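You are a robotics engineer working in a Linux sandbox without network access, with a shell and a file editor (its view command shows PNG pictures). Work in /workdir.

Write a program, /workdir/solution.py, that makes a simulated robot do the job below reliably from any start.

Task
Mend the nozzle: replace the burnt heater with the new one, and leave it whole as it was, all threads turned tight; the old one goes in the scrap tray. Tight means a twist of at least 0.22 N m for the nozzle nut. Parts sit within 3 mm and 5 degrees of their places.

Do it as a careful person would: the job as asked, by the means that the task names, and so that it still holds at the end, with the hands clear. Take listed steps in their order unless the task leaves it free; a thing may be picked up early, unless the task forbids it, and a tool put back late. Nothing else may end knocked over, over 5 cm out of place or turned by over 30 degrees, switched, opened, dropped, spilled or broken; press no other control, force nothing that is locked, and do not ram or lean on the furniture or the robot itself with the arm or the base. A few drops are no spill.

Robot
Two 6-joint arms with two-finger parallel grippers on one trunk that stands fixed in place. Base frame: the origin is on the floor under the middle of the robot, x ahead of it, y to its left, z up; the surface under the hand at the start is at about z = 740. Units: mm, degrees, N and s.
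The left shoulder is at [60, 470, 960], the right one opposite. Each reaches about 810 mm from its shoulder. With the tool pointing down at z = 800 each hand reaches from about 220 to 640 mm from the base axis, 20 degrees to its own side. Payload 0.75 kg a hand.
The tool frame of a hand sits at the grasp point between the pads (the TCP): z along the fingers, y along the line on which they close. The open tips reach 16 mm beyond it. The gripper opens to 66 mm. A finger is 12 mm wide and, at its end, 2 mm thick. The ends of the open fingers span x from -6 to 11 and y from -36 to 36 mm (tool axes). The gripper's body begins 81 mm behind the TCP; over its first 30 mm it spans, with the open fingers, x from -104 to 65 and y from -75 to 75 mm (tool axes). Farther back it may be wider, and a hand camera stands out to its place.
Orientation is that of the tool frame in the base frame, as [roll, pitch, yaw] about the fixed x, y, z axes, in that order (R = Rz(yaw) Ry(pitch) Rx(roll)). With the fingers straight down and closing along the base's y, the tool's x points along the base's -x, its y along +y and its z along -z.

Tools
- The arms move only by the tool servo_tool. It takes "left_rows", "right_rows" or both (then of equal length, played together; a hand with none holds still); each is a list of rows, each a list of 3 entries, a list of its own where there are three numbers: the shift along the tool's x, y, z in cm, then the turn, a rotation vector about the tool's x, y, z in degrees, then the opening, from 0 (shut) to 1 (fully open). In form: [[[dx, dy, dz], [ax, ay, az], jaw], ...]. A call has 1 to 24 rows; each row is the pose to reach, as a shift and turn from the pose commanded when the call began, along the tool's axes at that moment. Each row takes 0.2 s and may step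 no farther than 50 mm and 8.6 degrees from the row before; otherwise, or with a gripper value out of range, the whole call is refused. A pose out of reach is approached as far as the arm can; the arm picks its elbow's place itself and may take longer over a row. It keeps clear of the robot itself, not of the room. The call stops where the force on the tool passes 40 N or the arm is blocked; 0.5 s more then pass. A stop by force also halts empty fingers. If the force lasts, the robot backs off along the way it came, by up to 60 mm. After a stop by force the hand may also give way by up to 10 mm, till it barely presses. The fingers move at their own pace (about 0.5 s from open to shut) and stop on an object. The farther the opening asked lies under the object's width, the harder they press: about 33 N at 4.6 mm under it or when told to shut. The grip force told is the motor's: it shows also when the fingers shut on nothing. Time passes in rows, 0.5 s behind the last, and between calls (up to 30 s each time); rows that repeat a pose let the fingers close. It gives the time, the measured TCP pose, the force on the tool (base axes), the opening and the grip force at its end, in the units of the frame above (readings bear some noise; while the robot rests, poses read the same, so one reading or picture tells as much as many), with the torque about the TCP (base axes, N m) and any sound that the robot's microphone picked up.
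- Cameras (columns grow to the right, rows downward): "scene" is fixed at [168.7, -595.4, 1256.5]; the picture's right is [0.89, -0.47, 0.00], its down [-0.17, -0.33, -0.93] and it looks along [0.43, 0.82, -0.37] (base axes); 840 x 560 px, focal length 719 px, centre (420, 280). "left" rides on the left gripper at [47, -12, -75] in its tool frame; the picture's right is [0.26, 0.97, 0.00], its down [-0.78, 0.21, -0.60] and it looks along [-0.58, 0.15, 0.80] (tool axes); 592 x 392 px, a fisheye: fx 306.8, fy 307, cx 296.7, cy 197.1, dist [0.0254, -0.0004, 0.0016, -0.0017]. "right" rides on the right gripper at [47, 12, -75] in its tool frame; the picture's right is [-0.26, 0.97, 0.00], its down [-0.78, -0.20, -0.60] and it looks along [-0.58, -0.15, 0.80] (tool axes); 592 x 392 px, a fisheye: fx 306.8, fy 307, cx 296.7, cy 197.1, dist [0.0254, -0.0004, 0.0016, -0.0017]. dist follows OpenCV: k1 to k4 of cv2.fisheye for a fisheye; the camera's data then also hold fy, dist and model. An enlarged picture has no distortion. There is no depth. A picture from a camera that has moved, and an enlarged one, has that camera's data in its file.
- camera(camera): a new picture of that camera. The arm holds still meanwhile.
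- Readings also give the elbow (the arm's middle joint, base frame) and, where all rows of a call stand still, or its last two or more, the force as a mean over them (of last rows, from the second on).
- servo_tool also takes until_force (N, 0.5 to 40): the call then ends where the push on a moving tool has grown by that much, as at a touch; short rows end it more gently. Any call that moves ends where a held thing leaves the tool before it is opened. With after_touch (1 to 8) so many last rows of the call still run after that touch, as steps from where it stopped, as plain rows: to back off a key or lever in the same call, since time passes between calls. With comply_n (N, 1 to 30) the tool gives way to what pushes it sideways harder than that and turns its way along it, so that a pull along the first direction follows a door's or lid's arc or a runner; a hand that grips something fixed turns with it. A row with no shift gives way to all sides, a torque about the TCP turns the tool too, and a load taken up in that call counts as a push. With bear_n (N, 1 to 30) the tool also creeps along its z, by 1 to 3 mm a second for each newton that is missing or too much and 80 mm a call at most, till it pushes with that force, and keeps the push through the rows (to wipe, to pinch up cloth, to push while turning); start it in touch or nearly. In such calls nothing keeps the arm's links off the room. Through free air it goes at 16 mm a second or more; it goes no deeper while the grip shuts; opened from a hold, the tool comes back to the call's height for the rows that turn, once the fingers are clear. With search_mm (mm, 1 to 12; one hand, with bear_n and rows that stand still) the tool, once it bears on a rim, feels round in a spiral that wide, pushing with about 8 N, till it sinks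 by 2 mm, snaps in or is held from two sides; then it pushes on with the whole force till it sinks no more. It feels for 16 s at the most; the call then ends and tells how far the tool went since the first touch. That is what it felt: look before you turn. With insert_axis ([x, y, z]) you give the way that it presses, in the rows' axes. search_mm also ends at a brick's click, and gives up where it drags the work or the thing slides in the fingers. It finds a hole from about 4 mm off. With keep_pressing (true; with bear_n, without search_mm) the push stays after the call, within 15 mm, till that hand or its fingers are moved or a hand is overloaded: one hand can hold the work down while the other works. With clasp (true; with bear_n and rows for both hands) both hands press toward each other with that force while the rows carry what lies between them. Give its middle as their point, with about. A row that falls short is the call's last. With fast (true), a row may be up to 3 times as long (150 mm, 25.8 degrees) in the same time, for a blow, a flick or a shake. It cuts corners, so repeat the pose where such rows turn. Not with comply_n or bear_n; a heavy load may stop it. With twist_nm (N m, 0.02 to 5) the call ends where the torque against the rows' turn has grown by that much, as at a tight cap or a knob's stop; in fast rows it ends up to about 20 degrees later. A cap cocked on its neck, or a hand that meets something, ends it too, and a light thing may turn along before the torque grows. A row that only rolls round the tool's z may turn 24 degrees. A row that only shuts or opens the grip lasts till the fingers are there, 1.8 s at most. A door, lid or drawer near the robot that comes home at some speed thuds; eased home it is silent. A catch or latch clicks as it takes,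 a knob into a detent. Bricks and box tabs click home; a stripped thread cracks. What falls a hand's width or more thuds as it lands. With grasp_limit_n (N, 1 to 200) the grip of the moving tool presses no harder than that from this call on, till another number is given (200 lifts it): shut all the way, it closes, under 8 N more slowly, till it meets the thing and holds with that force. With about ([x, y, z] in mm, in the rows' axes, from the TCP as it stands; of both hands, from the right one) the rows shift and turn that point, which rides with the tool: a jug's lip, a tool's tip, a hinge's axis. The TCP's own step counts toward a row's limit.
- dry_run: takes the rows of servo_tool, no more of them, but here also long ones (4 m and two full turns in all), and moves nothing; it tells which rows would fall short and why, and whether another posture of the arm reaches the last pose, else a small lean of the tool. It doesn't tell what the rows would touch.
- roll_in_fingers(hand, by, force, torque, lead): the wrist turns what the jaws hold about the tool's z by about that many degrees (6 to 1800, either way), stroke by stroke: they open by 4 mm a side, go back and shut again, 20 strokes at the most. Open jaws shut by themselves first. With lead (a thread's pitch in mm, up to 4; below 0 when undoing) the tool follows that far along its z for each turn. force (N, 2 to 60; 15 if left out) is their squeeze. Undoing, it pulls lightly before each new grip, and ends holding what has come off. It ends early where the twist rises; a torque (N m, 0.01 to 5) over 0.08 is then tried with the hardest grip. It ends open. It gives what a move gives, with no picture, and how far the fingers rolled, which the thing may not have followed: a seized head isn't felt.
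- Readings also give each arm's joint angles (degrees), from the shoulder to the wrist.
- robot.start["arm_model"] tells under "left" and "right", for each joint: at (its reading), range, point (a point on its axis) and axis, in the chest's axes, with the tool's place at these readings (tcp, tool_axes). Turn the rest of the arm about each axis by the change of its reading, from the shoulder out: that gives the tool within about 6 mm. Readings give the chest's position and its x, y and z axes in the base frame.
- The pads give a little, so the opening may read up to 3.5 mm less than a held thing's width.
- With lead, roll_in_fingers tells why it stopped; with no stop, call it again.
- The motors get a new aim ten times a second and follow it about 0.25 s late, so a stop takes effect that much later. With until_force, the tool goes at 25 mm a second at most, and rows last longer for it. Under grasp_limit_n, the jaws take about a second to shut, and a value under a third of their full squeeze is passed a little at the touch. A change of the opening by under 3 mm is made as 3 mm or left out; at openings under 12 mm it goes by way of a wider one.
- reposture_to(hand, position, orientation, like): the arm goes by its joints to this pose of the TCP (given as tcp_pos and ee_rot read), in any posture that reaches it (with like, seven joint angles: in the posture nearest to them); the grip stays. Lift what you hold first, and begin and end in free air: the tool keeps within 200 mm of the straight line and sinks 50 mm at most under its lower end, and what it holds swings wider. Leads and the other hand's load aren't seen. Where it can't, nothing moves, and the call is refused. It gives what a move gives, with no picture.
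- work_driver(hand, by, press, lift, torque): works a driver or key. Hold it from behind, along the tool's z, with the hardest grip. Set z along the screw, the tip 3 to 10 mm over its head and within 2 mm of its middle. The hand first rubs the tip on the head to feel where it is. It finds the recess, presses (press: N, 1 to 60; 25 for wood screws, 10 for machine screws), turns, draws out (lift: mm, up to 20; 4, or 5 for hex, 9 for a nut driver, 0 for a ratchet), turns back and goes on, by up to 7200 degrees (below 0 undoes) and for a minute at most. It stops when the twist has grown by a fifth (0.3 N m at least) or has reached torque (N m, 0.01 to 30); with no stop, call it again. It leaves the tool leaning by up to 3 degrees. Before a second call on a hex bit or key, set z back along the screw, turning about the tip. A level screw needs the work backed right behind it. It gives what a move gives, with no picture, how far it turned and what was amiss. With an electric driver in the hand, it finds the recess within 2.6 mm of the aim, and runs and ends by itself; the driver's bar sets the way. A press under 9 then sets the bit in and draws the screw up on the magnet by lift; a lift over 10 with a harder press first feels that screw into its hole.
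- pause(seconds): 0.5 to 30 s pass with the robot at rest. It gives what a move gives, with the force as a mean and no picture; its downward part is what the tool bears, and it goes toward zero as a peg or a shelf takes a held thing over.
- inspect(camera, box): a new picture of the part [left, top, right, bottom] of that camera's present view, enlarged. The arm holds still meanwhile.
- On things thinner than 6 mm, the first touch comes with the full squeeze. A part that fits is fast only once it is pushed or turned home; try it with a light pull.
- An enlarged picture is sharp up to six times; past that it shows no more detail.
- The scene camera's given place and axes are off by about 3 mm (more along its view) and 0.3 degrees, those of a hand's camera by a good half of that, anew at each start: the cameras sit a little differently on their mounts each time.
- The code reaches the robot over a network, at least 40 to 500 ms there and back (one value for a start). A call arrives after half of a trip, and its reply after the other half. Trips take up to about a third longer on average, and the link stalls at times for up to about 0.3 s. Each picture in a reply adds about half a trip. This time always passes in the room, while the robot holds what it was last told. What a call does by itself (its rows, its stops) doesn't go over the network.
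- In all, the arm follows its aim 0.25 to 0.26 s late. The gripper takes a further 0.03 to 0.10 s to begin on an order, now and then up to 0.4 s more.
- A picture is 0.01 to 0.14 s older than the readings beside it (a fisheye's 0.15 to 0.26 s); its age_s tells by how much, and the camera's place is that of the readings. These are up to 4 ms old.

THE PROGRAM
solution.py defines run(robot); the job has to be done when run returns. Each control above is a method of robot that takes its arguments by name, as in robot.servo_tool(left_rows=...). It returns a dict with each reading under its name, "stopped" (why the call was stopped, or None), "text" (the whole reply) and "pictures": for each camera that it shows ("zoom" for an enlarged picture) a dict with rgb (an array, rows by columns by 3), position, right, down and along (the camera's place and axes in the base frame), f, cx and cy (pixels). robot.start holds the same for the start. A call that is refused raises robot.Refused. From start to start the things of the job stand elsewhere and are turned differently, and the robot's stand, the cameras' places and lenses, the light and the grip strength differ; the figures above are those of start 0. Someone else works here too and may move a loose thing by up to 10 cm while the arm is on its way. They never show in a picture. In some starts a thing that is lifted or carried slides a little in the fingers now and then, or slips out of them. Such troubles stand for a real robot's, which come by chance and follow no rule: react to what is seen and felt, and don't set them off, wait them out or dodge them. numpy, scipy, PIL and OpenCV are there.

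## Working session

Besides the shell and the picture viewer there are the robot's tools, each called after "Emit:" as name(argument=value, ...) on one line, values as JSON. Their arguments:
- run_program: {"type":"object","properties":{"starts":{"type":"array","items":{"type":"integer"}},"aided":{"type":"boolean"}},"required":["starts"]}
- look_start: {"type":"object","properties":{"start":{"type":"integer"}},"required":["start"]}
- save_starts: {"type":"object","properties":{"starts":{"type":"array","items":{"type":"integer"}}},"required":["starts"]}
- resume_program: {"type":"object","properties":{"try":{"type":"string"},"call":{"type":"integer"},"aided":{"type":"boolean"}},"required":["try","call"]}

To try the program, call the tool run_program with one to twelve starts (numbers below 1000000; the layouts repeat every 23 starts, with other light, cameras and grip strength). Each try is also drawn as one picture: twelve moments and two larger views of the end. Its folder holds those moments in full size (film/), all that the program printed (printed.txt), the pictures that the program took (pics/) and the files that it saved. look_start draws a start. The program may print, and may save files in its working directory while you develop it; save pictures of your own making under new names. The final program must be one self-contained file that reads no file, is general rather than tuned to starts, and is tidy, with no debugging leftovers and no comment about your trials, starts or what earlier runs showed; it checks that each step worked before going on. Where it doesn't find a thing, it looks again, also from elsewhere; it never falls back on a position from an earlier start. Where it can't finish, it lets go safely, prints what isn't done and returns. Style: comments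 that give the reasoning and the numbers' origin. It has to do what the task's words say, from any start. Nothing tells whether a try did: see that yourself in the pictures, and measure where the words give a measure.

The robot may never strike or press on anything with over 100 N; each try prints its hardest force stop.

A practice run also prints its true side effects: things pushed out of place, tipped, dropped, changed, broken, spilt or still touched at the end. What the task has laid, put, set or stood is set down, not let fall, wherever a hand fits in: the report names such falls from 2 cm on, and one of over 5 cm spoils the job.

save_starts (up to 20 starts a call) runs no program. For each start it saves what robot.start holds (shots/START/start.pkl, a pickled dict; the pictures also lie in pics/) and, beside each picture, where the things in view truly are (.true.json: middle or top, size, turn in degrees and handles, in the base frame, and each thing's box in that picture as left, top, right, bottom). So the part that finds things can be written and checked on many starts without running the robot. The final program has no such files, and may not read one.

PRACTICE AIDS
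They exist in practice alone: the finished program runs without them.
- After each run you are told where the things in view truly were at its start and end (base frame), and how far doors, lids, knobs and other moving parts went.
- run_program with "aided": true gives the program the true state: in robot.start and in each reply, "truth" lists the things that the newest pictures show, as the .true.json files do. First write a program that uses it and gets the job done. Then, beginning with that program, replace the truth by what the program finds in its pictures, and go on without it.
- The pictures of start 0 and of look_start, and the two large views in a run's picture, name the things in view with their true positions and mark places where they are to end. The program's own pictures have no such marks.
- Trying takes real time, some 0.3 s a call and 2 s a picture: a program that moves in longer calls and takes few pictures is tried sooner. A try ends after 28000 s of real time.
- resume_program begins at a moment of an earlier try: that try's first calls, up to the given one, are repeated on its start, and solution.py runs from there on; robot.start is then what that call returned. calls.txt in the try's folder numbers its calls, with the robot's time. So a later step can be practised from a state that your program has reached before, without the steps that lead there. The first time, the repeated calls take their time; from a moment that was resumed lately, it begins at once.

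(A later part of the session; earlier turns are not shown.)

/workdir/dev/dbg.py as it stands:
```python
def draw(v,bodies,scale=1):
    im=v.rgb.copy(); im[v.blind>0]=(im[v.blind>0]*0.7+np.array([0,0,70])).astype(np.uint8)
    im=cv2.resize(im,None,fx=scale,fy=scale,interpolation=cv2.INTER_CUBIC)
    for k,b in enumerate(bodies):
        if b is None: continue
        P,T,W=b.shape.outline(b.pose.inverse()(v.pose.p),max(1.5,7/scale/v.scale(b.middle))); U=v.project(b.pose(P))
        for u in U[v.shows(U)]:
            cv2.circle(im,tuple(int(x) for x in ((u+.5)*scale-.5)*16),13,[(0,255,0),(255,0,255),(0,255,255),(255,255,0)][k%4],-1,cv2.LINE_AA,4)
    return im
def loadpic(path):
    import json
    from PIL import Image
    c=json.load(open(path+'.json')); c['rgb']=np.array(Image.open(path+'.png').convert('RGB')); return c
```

```bash
cd /workdir; cat src/d_job.py
```

```text
# ---------------------------------------------------------------- the bench

LIKELY, SURE = 0.3, 0.48  # support for a closer look, and to trust a fit; right fits get 0.55 to 0.85
WHOLE = 0.6  # share of a loose part's outline that has to be in view
RESTING = ((20, 20, 0.3), (0.05, 0.05, 10))  # leeway of a thing that rests on the table
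SEAT = {OLD_HEATER: RING_TOP, NEW_HEATER: RING_TOP, COVER: RING_TOP, NUT: NUT_FREE}
POST_TILT = 15  # lean of the hand at the post: enough for reach, little enough to see the base
DECK = Body(Shape("deck", [Solid((200, 600), 0, 98)]), Pose([-17, 0, TABLE]))  # the robot's own, in front of its trunk


def standing(shape, point):
    return Body(shape, Pose([point[0], point[1], TABLE]))


def lying(shape, point, direction):
    """A part on its side, its top toward a compass direction."""
    body = standing(shape, point).turned(turn(Z, direction) @ turn(Y, 90))
    return body.shifted((shape.radius - shape.height / 2) * Z)


def postures(shape, point):
    """The outlines that a thing at rest on the table can have."""
    if shape.round:
        return [standing(shape, point)] + [lying(shape, point, a) for a in range(0, 180, 15)]
    return [standing(shape, point).turned(turn(Z, a)) for a in range(0, 180, 15)]


def is_upright(body):
    return body.pose.axis[2] > 0.95


def spread(a, b):
    """Distance of two points seen from above."""
    return np.linalg.norm((a - b)[:2])


class Bench:
    """What is known of the things on the table, and the ways to look at them and move among them."""

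    def __init__(self, robot):
        self.robot = robot
        self.arms = [Arm(robot, "left"), Arm(robot, "right")]
        self.arm = None  # the one at work; the other rests
        self.scene_lens, self.scene_error = Camera(robot.start["pictures"]["scene"]), Pose(np.zeros(3))
        self.base = None  # pose of the nozzle's plate
        self.stack = {COVER: RING_TOP, OLD_HEATER: RING_TOP, NUT: NUT_SEAT}
        self.loose = {}
        self.last_place = {}  # where a hand last had or saw a thing
        self.looks = 0  # from above, counted to vary them

    @property
    def nozzle(self):
        hidden = HEATERS if COVER in self.stack else ()
        return Body(nozzle_shape({s: z for s, z in self.stack.items() if s not in hidden}), self.base)

    def on_post(self, shape, height):
        return Body(shape, Pose(self.base(height * Z)))

    def bodies(self, but=()):
        known = [DECK, *self.loose.values()] + ([self.nozzle] if self.base else [])
        return [body for body in known if body.shape not in but]

    def nearest_arm(self, point):
        return min(self.arms, key=lambda arm: spread(arm.shoulder, point))

    # Moving

    def clearance(self, tool):
        """How near the hand at this pose, with its load, comes to the table and the known things."""
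        hulls = [HAND_HULL, *finger_hulls(FULL_OPENING)] + ([self.arm.held.points()] if self.arm.held else [])
        points = tool(np.concatenate(hulls))
        return min([points[:, 2].min() - TABLE] + [body.distance(points).min() for body in self.bodies()])

    def travel(self, goal):
        """Go up, across by the joints and down, as high as the things on the way ask for.

        Longer ways are high enough for a load to clear unknown things as tall as the parts.
        """
        if not self.arm.in_step:
            self.arm.get_in_step()
        arm, start = self.arm, self.arm.pose
        if row_count(start, goal, 30) < 3:
            return arm.move(goal)
        lowest = TABLE + (140 if spread(start.p, goal.p) > 150 else 0)
        for height in np.clip(max(start.p[2], goal.p[2]), lowest, TABLE + 250) + np.arange(0, 260, 20):
            up, over = (pose.shifted(max(0, height - pose.p[2]) * Z) for pose in (start, goal))
            first, last = arm.aim(up), arm.aim(over)
            count = max(row_count(up, over, 30), int(np.abs(last - first).max() / 4))
            across = [first + share * (last - first) for share in eased(count)]
            if all(self.clearance(arm.as_true(arm.pose_at(joints))) > 22 for joints in across):
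                return arm.follow(arm.line(start, up, 30) + across + arm.line(over, goal, 30))
        raise Trouble("there is no free way for the hand")

    def rest(self):
        """Draw the hand back and up, clear of the work, the other arm and the scene camera's view."""
        heading = -62 * np.sign(self.arm.shoulder[1])
        self.travel(Pose(self.arm.shoulder + turn(Z, heading) @ [300, 0, 120], hand_turn(heading, 0)))

    def use(self, arm):
        if arm is not self.arm:
            self.rest()
            self.arm, arm.in_step = arm, False  # a stop of one arm resets the command of both
        if self.base and not arm.calibrated:
            self.view_nozzle()

    def stand_off(self, point, short, height, tilt):
        """Bring the hand to a look-out short of a point.  The farther it must stay, the more it leans."""
        heading, away = self.arm.heading(point), spread(point, self.arm.shoulder)
        radius = np.clip(away - short, 260, 500)
        tilt = np.clip(tilt + np.degrees(np.arctan2(away - short - radius, height + 150)), -10, 25)
        place = self.arm.shoulder + turn(Z, heading) @ X * radius
        self.travel(Pose([*place[:2], TABLE + height], hand_turn(heading, tilt)))

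    # Looking

    def scene(self, points=None, margin=0.0):
        """A picture by the scene camera, enlarged to these points if any."""
        if points is None:
            picture = self.robot.camera(camera="scene")["pictures"]["scene"]
        else:
            box = self.scene_lens.moved(self.scene_error).box(points, margin)
            picture = self.robot.inspect(camera="scene", box=box)["pictures"]["zoom"]
        return View(picture).moved(self.scene_error)

    def look_down(self, place, aside):
        """Bring a hand's camera over a place, each time to another side of it.

        So what misled or hid behind a finger once doesn't again.
        """
        self.looks += 1
        if spread(place, self.arm.shoulder) > 680:
            self.use(self.nearest_arm(place))
        self.stand_off(place + aside * turn(Z, 137 * self.looks) @ X, 60, 300, -10)

    def outlooks(self, around=None):
        """Bring one camera after another to bear on the table; yields the way to take its pictures."""
        near = [] if around is None else [around] * 3
        for place in near + [None] + [MIDDLE + [x, y, 0] for y in (120, -120, 400, -400) for x in (-130, 130)]:
            with another_try():
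                if place is None:
                    self.rest()
                else:
                    self.look_down(place, 70)
                yield self.scene if place is None else self.arm.view

    def sight(self, look, body, slack, leeway, variants=()):
        """Fit a body that is within `slack` mm of its supposed place, in an enlarged picture."""
        view = look(body.points(), slack + 6)
        away = np.linalg.norm(body.middle - view.pose.p)
        nearer = [other for other in self.loose.values()
                  if other.shape not in (body.shape, TRAY) and np.linalg.norm(other.middle - view.pose.p) < away]
        if self.arm.held:
            nearer.append(self.arm.load())
        view = view.masked([hull for other in nearer for hull in other.hulls(1.5)])
        spacing = np.clip(slack / 6, 1.5, 4)
        guesses = [body] + sweep(view, [body, *variants], slack, spacing, 3 + len(variants) // 4)
        return view, *best_fit(view, guesses, spacing, leeway, WHOLE if body.shape.round else 0.3)

    def examine(self, look, body, slack):
        """Fit a loose thing; a cover or nut also the other way round, which its openings and groove tell."""
        turned = [body.turned(turn(Z, a)) for a in (-8, 8)]
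        if body.shape is TRAY:  # held to the table: its inner edges would pass for the outer ones from farther off
            down = (TABLE - body.pose.p[2]) * Z
            return self.sight(look, body.shifted(down), 25, RESTING, [other.shifted(down) for other in turned])[1:]
        leeway, variants = ((20, 20, 3), (2, 2, 10)), [body.shifted(z * Z) for z in (-8, 8)]
        view, seen, support = self.sight(look, body, slack, leeway, variants + ([] if is_upright(body) else turned))
        if seen and body.shape in (COVER, NUT):
            other, rating = best_fit(view, [seen.flipped()], 1.5, leeway, WHOLE)
            if other and rating + rate_rims(view, other) > support + rate_rims(view, seen):
                seen, support = other, rating
        return seen, support

    def find_nozzle(self):
        """The round stem is found first, whatever the plate's turn; then the plate."""
        whole = nozzle_shape({COVER: RING_TOP, NUT: NUT_SEAT})
        for look in self.outlooks():
            view = look()
            stems = sweep(view, [standing(Shape("stem", whole.solids[2:]), MIDDLE)], 450, 5)
            guesses = [best for stem in stems for best in shortlist(
                view, [Body(whole, stem.pose).turned(turn(Z, a)) for a in range(-90, 90, 10)], grid(8, 4), 4, 1)]
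            seen, support = best_fit(view, guesses, 3, RESTING if look == self.scene else (20, 6))
            if support > SURE:
                return Pose([*seen.pose.p[:2], TABLE], turn(Z, bearing(seen.pose.R @ X)))
        raise Trouble("the nozzle was not found")

    def holds_up(self, seen, support):
        """Whether a fit is good and could be true: not inside another thing, and on the table or the nozzle's plate."""
        if not seen or not seen.shape.round:
            return support > LIKELY
        return (support > SURE and -14 < seen.points()[:, 2].min() - TABLE < 24
                and all(other.distance(seen.middle[None])[0] > 10 for other in self.bodies([seen.shape, TRAY])))

    def search(self, look, shape):
        """Fits of a loose thing, the best first; each patch of its size and colour is enlarged.

        A lying part shows little more than two straight edges, as print does too, so it needs table round it.
        """
        known = [hull for body in self.bodies([shape, TRAY, DECK.shape])
                 for hull in body.hulls(1.5)[body.shape.name == "nozzle":]]  # a part may rest on the plate
        view, finds = look().masked(known), []
        for place in view.patches(shape):
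            if not view.masked([hull for seen, _ in finds for hull in seen.hulls(4)]).shows(view.project(place)):
                continue
            first, *others = postures(shape, place)
            slack = max(0.1 * np.linalg.norm(place - view.pose.p), 0.6 * shape.radius)
            _, rough, support = self.sight(lambda *box: look(*box).masked(known), first, slack, RESTING, others)
            if support > LIKELY and (is_upright(rough) or view.table_round(rough) > 0.45):
                seen, support = self.examine(look, rough, 8)
                if self.holds_up(seen, support):
                    finds.append((seen, support))
        return [seen for seen, _ in sorted(finds, key=lambda find: -find[1])]

    def find(self, look, shape):
        """Enter a loose thing if a camera shows it; one that lies has to bear a second look from above."""
        for seen in self.search(look, shape):
            if not is_upright(seen):
                self.look_down(seen.middle, 25)
                seen, support = self.examine(self.arm.view, seen, 30)
                if not self.holds_up(seen, support):
                    continue
            self.loose[shape] = seen
            return True
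        return False

    def find_on_post(self, shape, low, high):
        """Enter a part in the stack if it shows on the post with its foot between these heights."""
        part = self.on_post(shape, low)
        view = self.arm.view(np.r_[part.points(), self.on_post(shape, high).points()], 6)
        raised = [part.shifted(z * Z) for z in np.arange(0, high - low + 1, 1.5)]
        guesses = shortlist(view, raised, grid(1.5, 1.5), 1.5, 4)
        seen, support = best_fit(view, guesses, 1.5, ((0.3, 0.3, 10), 0.3))
        self.stack.pop(shape, None)
        self.last_place[shape] = part.middle
        if support > SURE - 0.06:  # the post fills the opening, so fewer edges match
            self.stack[shape] = seen.pose.p[2] - TABLE
        note("on post", shape.name, self.stack.get(shape))
        return shape in self.stack

    def locate(self, shape):
        """Where a thing is; a missing one is searched for."""
        if shape not in self.stack and shape not in self.loose:
            last = self.last_place.get(shape)
            if last is not None and spread(last, self.base.p) < 60:
                self.view_nozzle()
                self.find_on_post(shape, SEAT[shape] - 6, COLLAR_TOP + 2)
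            if shape not in self.stack and not any(self.find(look, shape) for look in self.outlooks(last)):
                raise Missing(f"the {shape.name} was not found")
        return self.on_post(shape, self.stack[shape]) if shape in self.stack else self.loose[shape]

    def view_nozzle(self):
        self.stand_off(self.base.p, 75, 215, POST_TILT)
        self.calibrate()

    def calibrate(self, close=False):
        """Look at the nozzle and put any difference down to the arm's readings.

        close: the hand has moved little since the last look, so only its position is corrected.
        """
        arm, nozzle = self.arm, self.nozzle
        # Ever wider searches; the last covers a camera that is 6 degrees off at half a metre.
        tries = [(4, (3, 0.05))] * close + [(6, (5, 0.5)), (16, (20, 2))] * arm.calibrated + [(55, (20, 8))]
        variants = [nozzle.shifted(z * Z).turned(turn(Z, a)) for z in (-14, 0, 14) for a in (-4, 0, 4)]
        for slack, leeway in tries:
            _, seen, support = self.sight(arm.view, nozzle, slack, leeway, variants if slack > 20 else [])
            if support > LIKELY and slack > 20:  # a first rough fit is followed by a sharper picture
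                _, seen, support = self.sight(arm.view, seen, 6, leeway)
            if support > SURE:
                return arm.correct(nozzle.pose @ seen.pose.inverse())
        raise Trouble("the hand's camera does not show the nozzle as it should be")

    def fit_load(self, view, bodies, swings=range(-12, 13, 3), spacing=1.25):
        """Fit the held part, trying these poses swung between the pads and slid along them by up to 15 mm."""
        tool = self.arm.pose
        swung = [Body(body.shape, body.pose.turned(turn(tool.R @ Y, a), tool.p)) for body in bodies for a in swings]
        slides = grid(15, spacing, tool.R @ X, tool.axis)
        # The camera's mount is up to 2 mm off, so even a centred part can show to one side.
        guesses = [guess for y in (-1.6, 0, 1.6)
                   for guess in shortlist(view, swung, slides + y * tool.R @ Y, spacing, 2)]
        return best_fit(view, bodies[:1] + guesses, 1.2, (5, 5), WHOLE - 0.05)  # the fingers hide a little more

    def measure_load(self):
        """See how the part sits in the fingers.

        If it isn't near where it was, every way in which the pads can still hold it is tried in the whole picture.
        """
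        arm, load = self.arm, self.arm.load()
        if not arm.holds():
            raise Trouble(f"the fingers are {arm.opening:.0f} mm apart and don't hold the {load.shape.name}")
        seen, support = self.fit_load(arm.view(load.points(), 11), [load])
        if support < SURE:
            centred = load.shifted(arm.pose.p - load.middle)
            slid = [centred.shifted(share * load.shape.height * load.pose.axis) for share in np.linspace(-0.6, 0.6, 5)]
            rough = self.fit_load(arm.view(), slid, range(-60, 61, 5), 2.5)[0] or load
            seen, support = self.fit_load(arm.view(rough.points(), 11), [rough])
        if support < SURE:
            raise Trouble(f"the {load.shape.name} does not show in the fingers as it should")
        arm.held = Body(load.shape, arm.pose.inverse() @ seen.pose)

    def spots(self, shape, middle):
        """Bare places on the table round a point, the handiest first.

        A place needs 70 mm to the known things, for the open hand, and 42 mm of plain table in a
        picture, for the unknown ones.  The fingers hide some places, so it may take several looks.
        """
        def cost(place):  # near its shoulder an arm works with a stretched wrist and lands less surely
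            return spread(place, middle) + 2 * max(0, 400 - spread(place, self.nearest_arm(place).shoulder))

        places = middle + grid(200, 25)
        room = np.min([body.distance(places + 5 * Z) for body in self.bodies([shape])], axis=0)
        unseen, bare = sorted(places[room > 70], key=cost), []
        for _ in range(4):
            if unseen and len(bare) < 15:
                self.stand_off(unseen[0], 60, 300, -10)
                view = self.arm.view().masked(self.arm.load().hulls(3) if self.arm.held else [])
                bare += [place for place in unseen if view.is_bare(place, 42)]
                unseen = [place for place in unseen[1:] if not view.shows(view.project(place + grid(30, 30))).all()]
        return sorted({tuple(place): place for place in bare}.values(), key=cost)
```

```bash
cd /workdir; cat src/e_steps.py
```

```text
# ---------------------------------------------------------------- moving the parts

GRIP_HEIGHT = {NUT: 21.0, COVER: 43.0, NEW_HEATER: 40.0, OLD_HEATER: 40.0}  # the tips reach 17 mm lower
APPROACH = 75.0  # from this far back along the fingers the camera sees all of a part
OVER_TIP = TIP_TOP + 14
CLEARANCE = 10.0
MARGINS = (CLEARANCE, 2.0, -9.0)  # where there is no such room, the fingers may come closer, at last even touch
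# Heights of its foot at which a part meets a wider step of the nozzle.  The cover's second one
# is where its narrow top, 64 mm over its foot, meets the thread.
NARROWS = {NEW_HEATER: (THREAD_TOP, POST_TOP), COVER: (RING_TOP + NEW_HEATER.height, THREAD_TOP - 64),
           NUT: (COLLAR_TOP, THREAD_TOP)}
# Offsets (outward, sideways) for tries at such a step.  Pressing drives the hand outward, so inward comes first.
PECKS = ((-0.2, 0), (-0.9, 0), (-0.2, 1), (-0.2, -1), (0.8, 0), (-1.8, 0), (-1, 1.6), (-1, -1.6), (1, 1.4), (1, -1.4))


def backed(tool, distance=APPROACH):
    return tool.shifted(-distance * tool.axis)


def across(heading):
    """The level line on which the fingers close when the hand faces a compass heading."""
    return turn(Z, heading) @ Y


def tool_for(body, held, line):
    """The tool pose that puts a held part at a body's place, with the fingers closing about along a line."""
    axis = body.pose.axis
    level = swing(held.pose.axis, axis)
    now, wanted = np.cross(level @ Y, axis), np.cross(line, axis)
    level = turn(axis, np.degrees(np.arctan2(np.cross(now, wanted) @ axis, now @ wanted))) @ level
    return Pose(body.pose.p - level @ held.pose.p, level)


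def gripped(shape, tilt):
    """A standing part in the tool frame, as a hand that leans by `tilt` takes it."""
    return Body(shape, Pose(GRIP_HEIGHT[shape] * Z, hand_turn(0, tilt)).inverse())


def grips(body, steepest):
    """Ways to take a part, the best first.

    The gripper's body lets the hand lean by about 50 degrees near the table.  So a grip at about
    45 degrees to a part's axis can set a lying one up or lay an upturned one down, and a grip
    across the axis can turn a lying one round.  These grips use the fingers' ends, to clear the table.
    """
    shape = body.shape
    if is_upright(body):
        tilts = [*range(POST_TILT, steepest + 1, 10)] + [0, -15] * (steepest > POST_TILT)
        return [gripped(shape, tilt) for tilt in tilts]
    tilts = (-42, 50, 90, -90, 70, -70, 110, -110) * bool(body.pose.axis[2] > -0.7) + (-132, 140, 130)
    tools = [Pose(shape.height * (0.5 + 0.15 * np.cos(np.radians(tilt))) * Z, hand_turn(0, tilt)) for tilt in tilts]
    return [Body(shape, backed(tool, 10).inverse()) for tool in tools]


def open_for(shape):
    return 2 * shape.radius + 22


Carry = collections.namedtuple("Carry", "arm body grip line goal")


class Handling(Bench):
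    """Taking, carrying and putting down the round parts."""

    # Planning

    @property
    def yard(self):
        """Where parts are put down meanwhile: between the nozzle and its arm."""
        return self.base.p - 150 * turn(Z, self.nearest_arm(self.base.p).heading(self.base.p)) @ X

    def is_on_post(self, body):
        return spread(body.middle, self.base.p) < 8

    def is_in_tray(self, body):
        tray = self.loose.get(TRAY)
        return bool(tray) and (np.abs(tray.pose.inverse()(body.middle)[:2]) < TRAY.solids[0].half - 10).all()

    def rise(self, body):
        """How far a part goes straight up from its place before it is free."""
        return TABLE + OVER_TIP - body.pose.p[2] if self.is_on_post(body) else 45

    def has_room(self, tool, body, margin):
        """Whether the hand keeps clear; the fingers may enter what the part stands on or in."""
        fingers, hand = tool(np.concatenate(finger_hulls(open_for(body.shape)))), tool(HAND_HULL)
        for other in self.bodies([body.shape]):
            own = (other.shape is TRAY and self.is_in_tray(body)
                   or other.shape.name == "nozzle" and self.is_on_post(body))
            if other.distance(hand).min() < max(margin, 2) or (not own and other.distance(fingers).min() < margin):
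                return False
        under_part = body.points()[:, 2].min() - fingers[:, 2].min()
        return hand[:, 2].min() > TABLE + max(margin, 2) and under_part < 4.5 - margin / 2

    def line_for(self, arm, body, held, margin):
        """A line for the fingers to close on with which the hand can come, hold the part here and lift it; or None."""
        axis = body.pose.axis
        if abs(axis[2]) < 0.7:
            slopes_of_line = (0, 10, -10, 20, -20)  # more would have the lower finger on the table
            lines = [turn(axis, a) @ across(bearing(axis) + half) for a in slopes_of_line for half in (0, 180)]
        else:
            turns = (0, 15, -15, 30, -30, 50, -50, 75, -75, 100, -100, 130, -130)
            lines = [across(arm.heading(body.middle) + a) for a in turns[:5 if self.is_on_post(body) else None]]
        for line in lines:
            tool = tool_for(body, held, line)
            poses = (tool, tool.shifted(self.rise(body) * Z), backed(tool))
            if not arm.shuns(tool) and all(arm.reaches(pose, max(0, margin - 2)) and self.has_room(pose, body, margin)
                                           for pose in poses):
                return line
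        return None

    def plan(self, body, goals, margin=CLEARANCE, suits=lambda goal: True):
        """One carry to the first goal that suits and allows it, with the best grip; or None."""
        if not goals or (self.is_on_post(goals[0]) and not is_upright(body)):
            return None
        ends = [body, body.flipped()] if body.shape in HEATERS and not is_upright(body) else [body]
        if self.is_on_post(goals[0]):
            arms, steepest = [self.nearest_arm(self.base.p)], POST_TILT
        else:
            arms, steepest = sorted(self.arms, key=lambda arm: arm is not self.arm), 35 if self.is_on_post(body) else 55
        for grip in grips(body, steepest):
            for arm, start in itertools.product(arms, ends):
                line = self.line_for(arm, start, grip, margin)
                for goal in [] if line is None else goals:
                    if self.line_for(arm, goal, grip, CLEARANCE) is not None and suits(goal):
                        return Carry(arm, start, grip, line, goal)
        return None

    def next_carry(self, body, goals):
        """A carry to a goal, or else to a place and posture from which the goals are nearer."""
        direct = self.plan(body, goals)
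        if direct:
            return direct
        shape, between_arms = body.shape, self.base.p * [1, 0.3, 1] - 130 * X
        spots = self.spots(shape, self.yard)[:40] + self.spots(shape, between_arms)[:40]
        stood = [standing(shape, spot) for spot in spots]
        laid = [lying(shape, spot, a) for spot in spots[::4] for a in range(0, 360, 30) if not is_upright(body)]
        leads_to_goal = functools.cache(lambda place: self.plan(place, goals))
        leads_to_standing = functools.cache(lambda place: self.plan(place, stood[::4], CLEARANCE, leads_to_goal))
        for margin in MARGINS:
            carry = (self.plan(body, goals, margin) or self.plan(body, stood, margin, leads_to_goal)
                     or self.plan(body, laid, margin, leads_to_standing))
            if carry:
                return carry
        self.loose.pop(shape, None)  # the fit may have misled, so it is looked for again
        raise Trouble(f"the {shape.name} is out of reach")

    # Doing

    def confirm(self, body, slack):
        """A loose thing as the hand's camera shows it now."""
        self.loose.pop(body.shape, None)
        seen, support = self.examine(self.arm.view, body, slack)
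        if support < (SURE if body.shape.round else LIKELY):
            raise Trouble(f"the {body.shape.name} is not where it was")
        self.loose[body.shape], self.last_place[body.shape] = seen, seen.middle
        if seen.pose.axis @ body.pose.axis < 0.9:
            raise Trouble(f"the {body.shape.name} lies another way round")
        return seen

    def take(self, body, grip, line):
        arm, shape = self.arm, body.shape
        arm.jaw = 1.0
        self.travel(backed(tool_for(body, grip, line)))
        if self.is_on_post(body):
            self.calibrate()
        else:  # it may have been moved, so the last look comes just before the fingers pass its top
            body = self.confirm(body, 30)
            arm.jaw = open_for(shape) / FULL_OPENING
            arm.move(backed(tool_for(body, grip, line), 52))
            body = self.confirm(body, 8)
        arm.settle(tool_for(body, grip, line), 1.2)
        self.stack.pop(shape, None)
        self.loose.pop(shape, None)
        arm.held = Body(shape, arm.pose.inverse() @ body.pose)
        arm.set_jaw(0, grasp_limit_n=200)
        if not arm.holds():
            raise Trouble(f"the fingers closed to {arm.opening:.0f} mm and missed the {shape.name}")
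        self.lift(self.rise(body))

    def lift(self, rise):
        """Go straight up, a short way first, so that a part that is still fast isn't tugged at."""
        arm, start = self.arm, self.arm.pose
        arm.move(start.shifted(16 * Z), pace=8)
        if arm.pose.p[2] < start.p[2] + 3:
            self.let_go()
            raise Trouble("the part does not come up")
        arm.move(start.shifted(max(rise, 16) * Z), pace=14)
        self.measure_load()
        if self.is_on_post(arm.load()) and self.rise(arm.load()) > 8:  # it slid and is still round the tip
            arm.move(arm.pose.shifted(self.rise(arm.load()) * Z), pace=14)

    def let_go(self):
        """Open without a jerk and back off along the fingers; returns the part where it was left."""
        arm = self.arm
        arm.relax()
        left, arm.held = arm.load(), None
        self.last_place[left.shape] = left.middle
        arm.set_jaw(open_for(left.shape) - 4)
        arm.move(backed(arm.pose))
        arm.set_jaw(FULL_OPENING)
        return left

    def aim_at(self, goal):
        for margin in MARGINS:
            line = self.line_for(self.arm, goal, self.arm.held, margin)
            if line is not None:
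                return line
        raise Trouble(f"as the {goal.shape.name} sits in the fingers, the hand can't bring it there")

    def stand(self, place):
        """Set the held part down by touch."""
        arm, line, into_tray = self.arm, self.aim_at(place), self.is_in_tray(place)
        self.travel(tool_for(place.shifted(55 * Z), arm.held, line))
        self.measure_load()
        if into_tray:
            tray = self.loose[TRAY]
            place = place.shifted((self.confirm(tray, 25).middle - tray.middle) * [1, 1, 0])
        tool = tool_for(place, arm.held, line)
        arm.move(tool.shifted(45 * Z), tool.shifted(14 * Z), pace=10)
        if arm.pose.p[2] > tool.p[2] + 24:
            raise Trouble(f"something is in the way of the {place.shape.name}")
        if not any(arm.press(tool, depth) > 4 - depth for depth in (6, 12, 18, 24)):
            raise Trouble(f"the {place.shape.name} did not meet the table")
        self.confirm(place.shifted(self.let_go().middle - place.middle), 20)
        if into_tray:
            self.confirm(self.loose[TRAY], 25)

    def thread_on(self, seat):
        """Lower the held part over the post, with a fresh aim before each narrow place."""
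        arm, shape, line = self.arm, seat.shape, self.aim_at(seat)

        def at(height, offset=(0, 0)):
            aside = offset[0] * np.cross(line, Z) + offset[1] * line
            return tool_for(self.on_post(shape, height).shifted(aside), arm.held, line)

        if arm.held.distance(5 * Z[None])[0] > 0:  # under 11 mm of the fingers' length is left on it
            raise Trouble(f"the {shape.name} has slid to the fingers' ends")
        self.travel(at(OVER_TIP + 4))
        self.measure_load()
        self.calibrate()
        arm.settle(at(TIP_TOP + 3), 1.5)
        for level in NARROWS[shape]:
            for offset in PECKS:
                if abs(arm.load().pose.p[2] - TABLE - level - 5) > 3:
                    arm.move(at(level + 5), pace=8)
                self.measure_load()
                self.calibrate(close=True)
                arm.settle(at(level + 4, offset), 0.6)
                short = arm.press(at(level, offset), 9)
                note("peck", shape.name, level, offset, short, arm.load().pose.p - self.base.p)
                if short < -3:
                    break
            else:
                raise Trouble(f"the {shape.name} does not go over the post")
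        if arm.pose.p[2] > at(SEAT[shape] + 16).p[2]:
            arm.move(at(SEAT[shape] + 10), pace=10)
        for depth in (7, 14):
            short = arm.press(at(SEAT[shape]), depth)
            note("seat", short)
            if short < 2.5:
                break
        self.let_go()
        self.stack[shape] = SEAT[shape]
        self.calibrate()
        self.find_on_post(shape, SEAT[shape] - 6, SEAT[shape] + 24)

    def parking(self, shape):
        return [standing(shape, spot) for spot in self.spots(shape, self.yard)[:15]]

    def set_aside(self, uprights):
        """Set the held part down at one of these places, standing or lying as its seat in the fingers allows."""
        arm, shape = self.arm, self.arm.held.shape
        self.measure_load()
        places = [place for upright in uprights
                  for place in [upright] + [lying(shape, upright.middle, a) for a in range(0, 360, 45)]]
        for margin, place in itertools.product(MARGINS, places):
            if self.line_for(arm, place, arm.held, margin) is not None:
                return self.stand(place)
        raise Trouble(f"the hand can't set the {shape.name} down as it holds it")

    def lower_by_touch(self, spot):
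        """Lower the held part, however it hangs, till it or the fingers meet the table."""
        tool = Pose(spot, hand_turn(self.arm.heading(spot), POST_TILT))
        self.travel(tool.shifted(120 * Z))
        for height in range(100, 11, -8):  # from the cover held by its very end down to the bare fingers
            if self.arm.press(tool.shifted(height * Z), 0) > 7:
                return

    def recover(self):
        """Get the hand empty: after a mishap it may still hold a part, or have lost it."""
        arm = self.arm
        if arm.holds():
            arm.relax()
            arm.move(arm.pose.shifted(max(0, self.rise(arm.load())) * Z), pace=10)
            places = self.parking(arm.held.shape)
            if not places:
                raise Trouble(f"there is no place to set the {arm.held.shape.name} down")
            with another_try():
                self.set_aside(places)
            if arm.holds():
                self.lower_by_touch(places[0].pose.p)
        if arm.held:
            self.let_go()

    def bring(self, shape, places, arrived):
        """Carry a part, in as many stages as it takes, till it is seen to have arrived at one of its places."""
        for _ in range(14):
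            with another_try():
                self.recover()
                body = self.locate(shape)
                if arrived(body):
                    return
                carry = self.next_carry(body, places(shape))
                note("bring", shape.name, carry.arm.side, "tilt", angle_between(carry.grip.pose.axis, -Z), "from", body.middle, body.pose.axis, "to", carry.goal.middle, carry.goal.pose.axis)
                self.use(carry.arm)
                self.take(carry.body, carry.grip, carry.line)
                if self.is_on_post(carry.goal):
                    self.thread_on(carry.goal)
                else:
                    self.stand(carry.goal)
        raise Trouble(f"the {shape.name} could not be brought to its place")


# ---------------------------------------------------------------- the job

STROKE = 150.0  # the wrist rolls between minus and plus this
LEAD = PITCH * 2 * STROKE / 360
TURNING_HEIGHT = 23.0  # over the nut's foot; the tips then stay 6 mm clear of the wider cover
# The wrist reads up to 0.08 N m with nothing to turn, which must not count toward the task's 0.22.
# The aim is nearly twice the task's figure; the fingers slip before they could do much more.
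ENOUGH_TWIST, AIMED_TWIST = 0.22 + 0.08, 0.46


class Job(Handling):
    nut_shift = np.zeros(3)  # where the fingers feel the nut, against where the camera shows it

    def survey(self):
        for self.arm in sorted(self.arms, key=lambda arm: abs(arm.pose.p[1])):
            self.rest()
        self.base = self.find_nozzle()
        for shape in (TRAY, NEW_HEATER):
            self.loose.update({shape: seen for seen in self.search(self.scene, shape)[:1] if is_upright(seen)})
        self.use(self.nearest_arm(self.base.p))
        # The arm knows its place better than the scene camera does, so the map is moved to suit it.
        shift = (self.arm.reading.p - self.arm.pose.p) * [1, 1, 0]
        self.base, self.scene_error = self.base.shifted(shift), Pose(shift)
        self.loose = {shape: body.shifted(shift) for shape, body in self.loose.items()}
        self.arm.correct(Pose(shift))
        for shape in (TRAY, NEW_HEATER):  # nothing is taken apart unless these are at hand
            self.last_place[shape] = self.locate(shape).middle

    def nut_tool(self, height):
        grip = Body(NUT, Pose(TURNING_HEIGHT * Z, DOWN).inverse())
        return tool_for(self.on_post(NUT, height).shifted(self.nut_shift), grip, across(self.arm.heading(self.base.p)))

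    def feel_nut(self):
        """The shut fingers have drawn the soft arm to the nut's middle along their line; aim there from now on."""
        pose = self.arm.pose
        line = pose.R @ Y * [1, 1, 0]
        self.nut_shift = np.clip(self.nut_shift + 0.8 * line * (line @ (pose.p - self.base.p - self.nut_shift)), -6, 6)

    def nut_height(self):
        """Look at the nut from just above it; the hand is then ready to come down on it."""
        self.use(self.nearest_arm(self.base.p))
        self.arm.jaw = 1.0
        self.travel(self.nut_tool(NUT_SEAT + 45))
        for _ in range(2):  # the nut is part of the yardstick, so a surprise asks for a second look
            supposed = self.stack[NUT]
            self.calibrate()
            if not self.find_on_post(NUT, NUT_SEAT - 4, NUT_FREE + 10):
                raise Trouble("the nut does not show on the nozzle")
            if abs(self.stack[NUT] - supposed) < 1:
                break
        return self.stack[NUT]

    def wind_to(self, angle):
        self.arm.set_jaw(2 * NUT.radius + 14)
        self.arm.roll(angle - self.arm.joints(self.arm.command)[5])

    def grip_nut(self, height, angle):
        """Centre the hand on the nut with the wrist at this angle, and shut it."""
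        arm, tool, self.stack[NUT] = self.arm, self.nut_tool(height), height
        self.wind_to(angle)
        arm.settle(tool @ Pose(np.zeros(3), turn(Z, angle - arm.aim(tool)[5])), 1.0)
        arm.set_jaw(0, grasp_limit_n=200)
        note("grip", arm.pose.p - self.base.p, arm.opening, self.nut_shift)
        if abs(arm.opening - (2 * NUT.radius - 1)) > 2.5:
            raise Trouble(f"the fingers closed to {arm.opening:.0f} mm, not on the nut")
        self.feel_nut()

    @contextlib.contextmanager
    def round_nut(self, height):
        """Have the fingers round the nut, and take them off it again whatever happens."""
        try:
            self.arm.settle(self.nut_tool(height + 6), 1.5)
            self.calibrate(close=True)
            yield
        finally:
            self.arm.relax()
            self.wind_to(0)
            self.arm.move(self.nut_tool(NUT_SEAT + 45))

    def unscrew(self):
        """Undo the thread's length and a turn more, and see that the nut has come up by as much."""
        for _ in range(6):
            with another_try():
                if not self.is_on_post(self.locate(NUT)):
                    return
                height = self.nut_height()
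                if height > NUT_FREE - 1.5:
                    return
                with self.round_nut(height):
                    for stroke in range(round((THREAD_TURNS + 1) * PITCH / LEAD)):
                        self.grip_nut(min(height + stroke * LEAD, NUT_FREE), STROKE)
                        self.arm.roll(-2 * STROKE, -LEAD)
                        self.feel_nut()
                        note("stroke", stroke, self.arm.pose.p - self.base.p, self.arm.opening, self.arm.twist)
        raise Trouble("the nut did not come undone")

    def tighten(self):
        """Turn on in small steps; the greatest twist that the nut has borne.

        The twist grows by about 0.02 N m a degree and scatters by 0.03, so two readings are averaged.
        """
        arm, most = self.arm, 0.0
        for _ in range(20):
            before = arm.twist
            arm.roll(1.5)
            note("tighten", arm.twist, arm.joints(arm.reading)[5], arm.joints(arm.command)[5], arm.pose.p - self.base.p, arm.opening)
            most = max(most, -(before + arm.twist) / 2)
            if most > AIMED_TWIST:
                break
        return most

    def run_down(self, height):
        """Screw the nut on till it resists, then tighten it, with a fresh grip if the fingers slip; the twist reached."""
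        arm, twists = self.arm, []
        for stroke in range(10):
            self.grip_nut(max(height - stroke * LEAD, NUT_SEAT), -STROKE)
            # At 40 degrees a second the wrist stops before the twist has grown much further.
            stopped = arm.roll(2 * STROKE - 30, LEAD, pace=8, twist_nm=0.14)
            self.feel_nut()
            note("stroke", stroke, arm.pose.p - self.base.p, arm.opening, arm.twist, arm.joints(arm.reading)[5], stopped)
            if stopped or -arm.twist > 0.15:
                twists.append(self.tighten())
                if twists[-1] > AIMED_TWIST or sum(twist > ENOUGH_TWIST for twist in twists) == 3:
                    break
        return max(twists, default=0.0)

    def screw(self):
        """Tighten the nut, and see that it is down on the cover and not just jammed."""
        twist = 0.0
        for _ in range(6):
            with another_try():
                self.fit(NUT)
                height = self.nut_height()
                if height < NUT_SEAT + 1.5 and twist > ENOUGH_TWIST:
                    return
                with self.round_nut(height):
                    twist = self.run_down(height)
        raise Trouble("the nut did not get tight")

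    def take_off(self, shape):
        self.bring(shape, self.parking, lambda body: is_upright(body) and not self.is_on_post(body))

    def scrap(self):
        def places(shape):
            tray = self.locate(TRAY).pose
            offsets = sorted(grid(1, 1, 16 * X, 32 * Y), key=np.linalg.norm)  # the open fingers still clear the walls
            return [standing(shape, tray(offset)).shifted(TRAY_FLOOR * Z) for offset in offsets]

        self.bring(OLD_HEATER, places, lambda body: self.locate(TRAY) and self.is_in_tray(body))

    def fit(self, shape):
        """Put a part on the post; it has to show within 2.5 mm of its seat, where the task allows 3."""
        self.bring(shape, lambda _: [self.on_post(shape, SEAT[shape])],
                   lambda _: self.stack.get(shape, np.inf) < SEAT[shape] + 2.5)

    def steps(self):
        return [("find the things", self.survey),
                ("unscrew the nut", self.unscrew),
                ("take the nut off", lambda: self.take_off(NUT)),
                ("take the cover off", lambda: self.take_off(COVER)),
                ("put the burnt heater in the tray", self.scrap),
                ("fit the new heater", lambda: self.fit(NEW_HEATER)),
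                ("fit the cover", lambda: self.fit(COVER)),
                ("put the nut on", lambda: self.fit(NUT)),
                ("tighten the nut", self.screw)]


def run(robot):
    job = Job(robot)
    steps = job.steps()
    try:
        while steps:
            steps[0][1]()
            steps.pop(0)
        print("Done: the heater is replaced and the nut is tight.")
    except Trouble as trouble:
        print(f"Stopped, since {trouble}. Not done: {'; '.join(name for name, _ in steps)}.")
    for _ in range(4):  # whatever happened, a held part is set down and the hand drawn clear
        with another_try():
            job.recover()
            return job.rest()
```

```bash
cd /workdir; cat dev/build.sh; cat /tmp/ed.py; cat dev/s.sh; cat dev/e13.py; ls dev; ls runs | tail -15
```

```text
#!/bin/bash
cd /workdir
if [ "$1" = final ]; then cat src/[a-z]_*.py | sed '/^\s*note(/d' > solution.py
else { cat src/[a-z]_*.py; echo; echo; sed '/^def loadpic/,$d' dev/dbg.py; cat dev/hooks.py; } > solution.py; fi
python3 -m py_compile solution.py && wc -l solution.py
def sub(path, old, new, count=1):
    s = open(path).read()
    assert s.count(old) >= 1, (path, old)
    assert count != 1 or s.count(old) == 1, (path, old, s.count(old))
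    open(path, 'w').write(s.replace(old, new))
A, B, C, D, E = ['/workdir/src/' + n for n in ('a_geometry.py', 'b_vision.py', 'c_arm.py', 'd_job.py', 'e_steps.py')]
#!/bin/bash
# summary of a batch
cd /workdir
for d in runs/$1_*; do echo "== $d $(grep -c 'NOTE peck' $d/log.txt) pecks; tighten: $(grep 'NOTE tighten' $d/log.txt | awk '{print $5}' | tail -2 | tr '\n' ' ') lowest fits: $(grep -E 'fit f[0-9]+ (sight<calibrate|measure_load|find_on_post)' $d/log.txt | grep -oE ' (nozzle|nut|tube|heater) 0\.[0-9]+' | sort -k2 | head -3 | tr '\n' ' ')"; grep "TROUBLE\|STOPPED\|TEXT" $d/log.txt | grep -v "twist\|torque\|NOTE TROUBLE.*held thing" | cut -c1-130; done


# random mishaps in the whole job
_C = dict(rng=None, plan=None, left=4, k=0)
_take = Handling.take
def take(self, body, grip, line):
    if _C['rng'] is None: _C['rng'] = np.random.default_rng(int(np.asarray(self.robot.start['pictures']['scene']['rgb']).astype(np.int64).sum()))
    rng = _C['rng']; _C['plan'] = None; _C['k'] = 0
    if _C['left'] and is_upright(body) and rng.random() < 0.55:
        _C['left'] -= 1
        _C['plan'] = ('slide', rng.uniform(0.5, 0.95)) if rng.random() < 0.3 else ('drop', rng.choice([1, 1, 2, 2, 2, 2, 3, 4]), rng.uniform(0.1, 1))
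    _C['job'] = self
    _take(self, body, grip, line)
Handling.take = take
_send = Arm.send
def send(self, commands):
    plan = _C['plan']
    if plan and self.holds() and self.jaw == 0 and len(commands) > 1:
        k = _C['k']; _C['k'] += 1; shape = self.held.shape
        if plan[0] == 'slide':
            _C['plan'] = None; by = plan[1] * (shape.height - GRIP_HEIGHT[shape] + 15)
            note('INJECT slide', shape.name, by)
            self.set_jaw(2 * shape.radius + 6); self.move(self.pose.shifted(by * Z), pace=8); self.set_jaw(0)
            return
        if k == plan[1]:
            _C['plan'] = None
            _send(self, commands[:max(1, int(plan[2] * len(commands)))])
            note('INJECT drop', shape.name, self.load().pose.p - _C['job'].base.p)
            self.set_jaw(2 * shape.radius + 8); self.set_jaw(0)
            raise Trouble('injected')
    _send(self, commands)
Arm.send = send
build.sh
bundle.py
dbg.py
e1.py
e10.py
e11.py
e12.py
e13.py
e2.py
e3.py
e4.py
e5.py
e6.py
e7.py
e8.py
e9.py
hooks.py
kin.py
l.sh
lagfit.py
lib0.py
lib1.py
mont.py
off.py
refit.py
s.sh
slides.py
vis0.py
021_start122
021_start125
021_start132
021_start145
021_start148
022_start122
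022_start161
022_start162
022_start163
022_start164
022_start166
022_start168
022_start169
022_start171
022_start172
```

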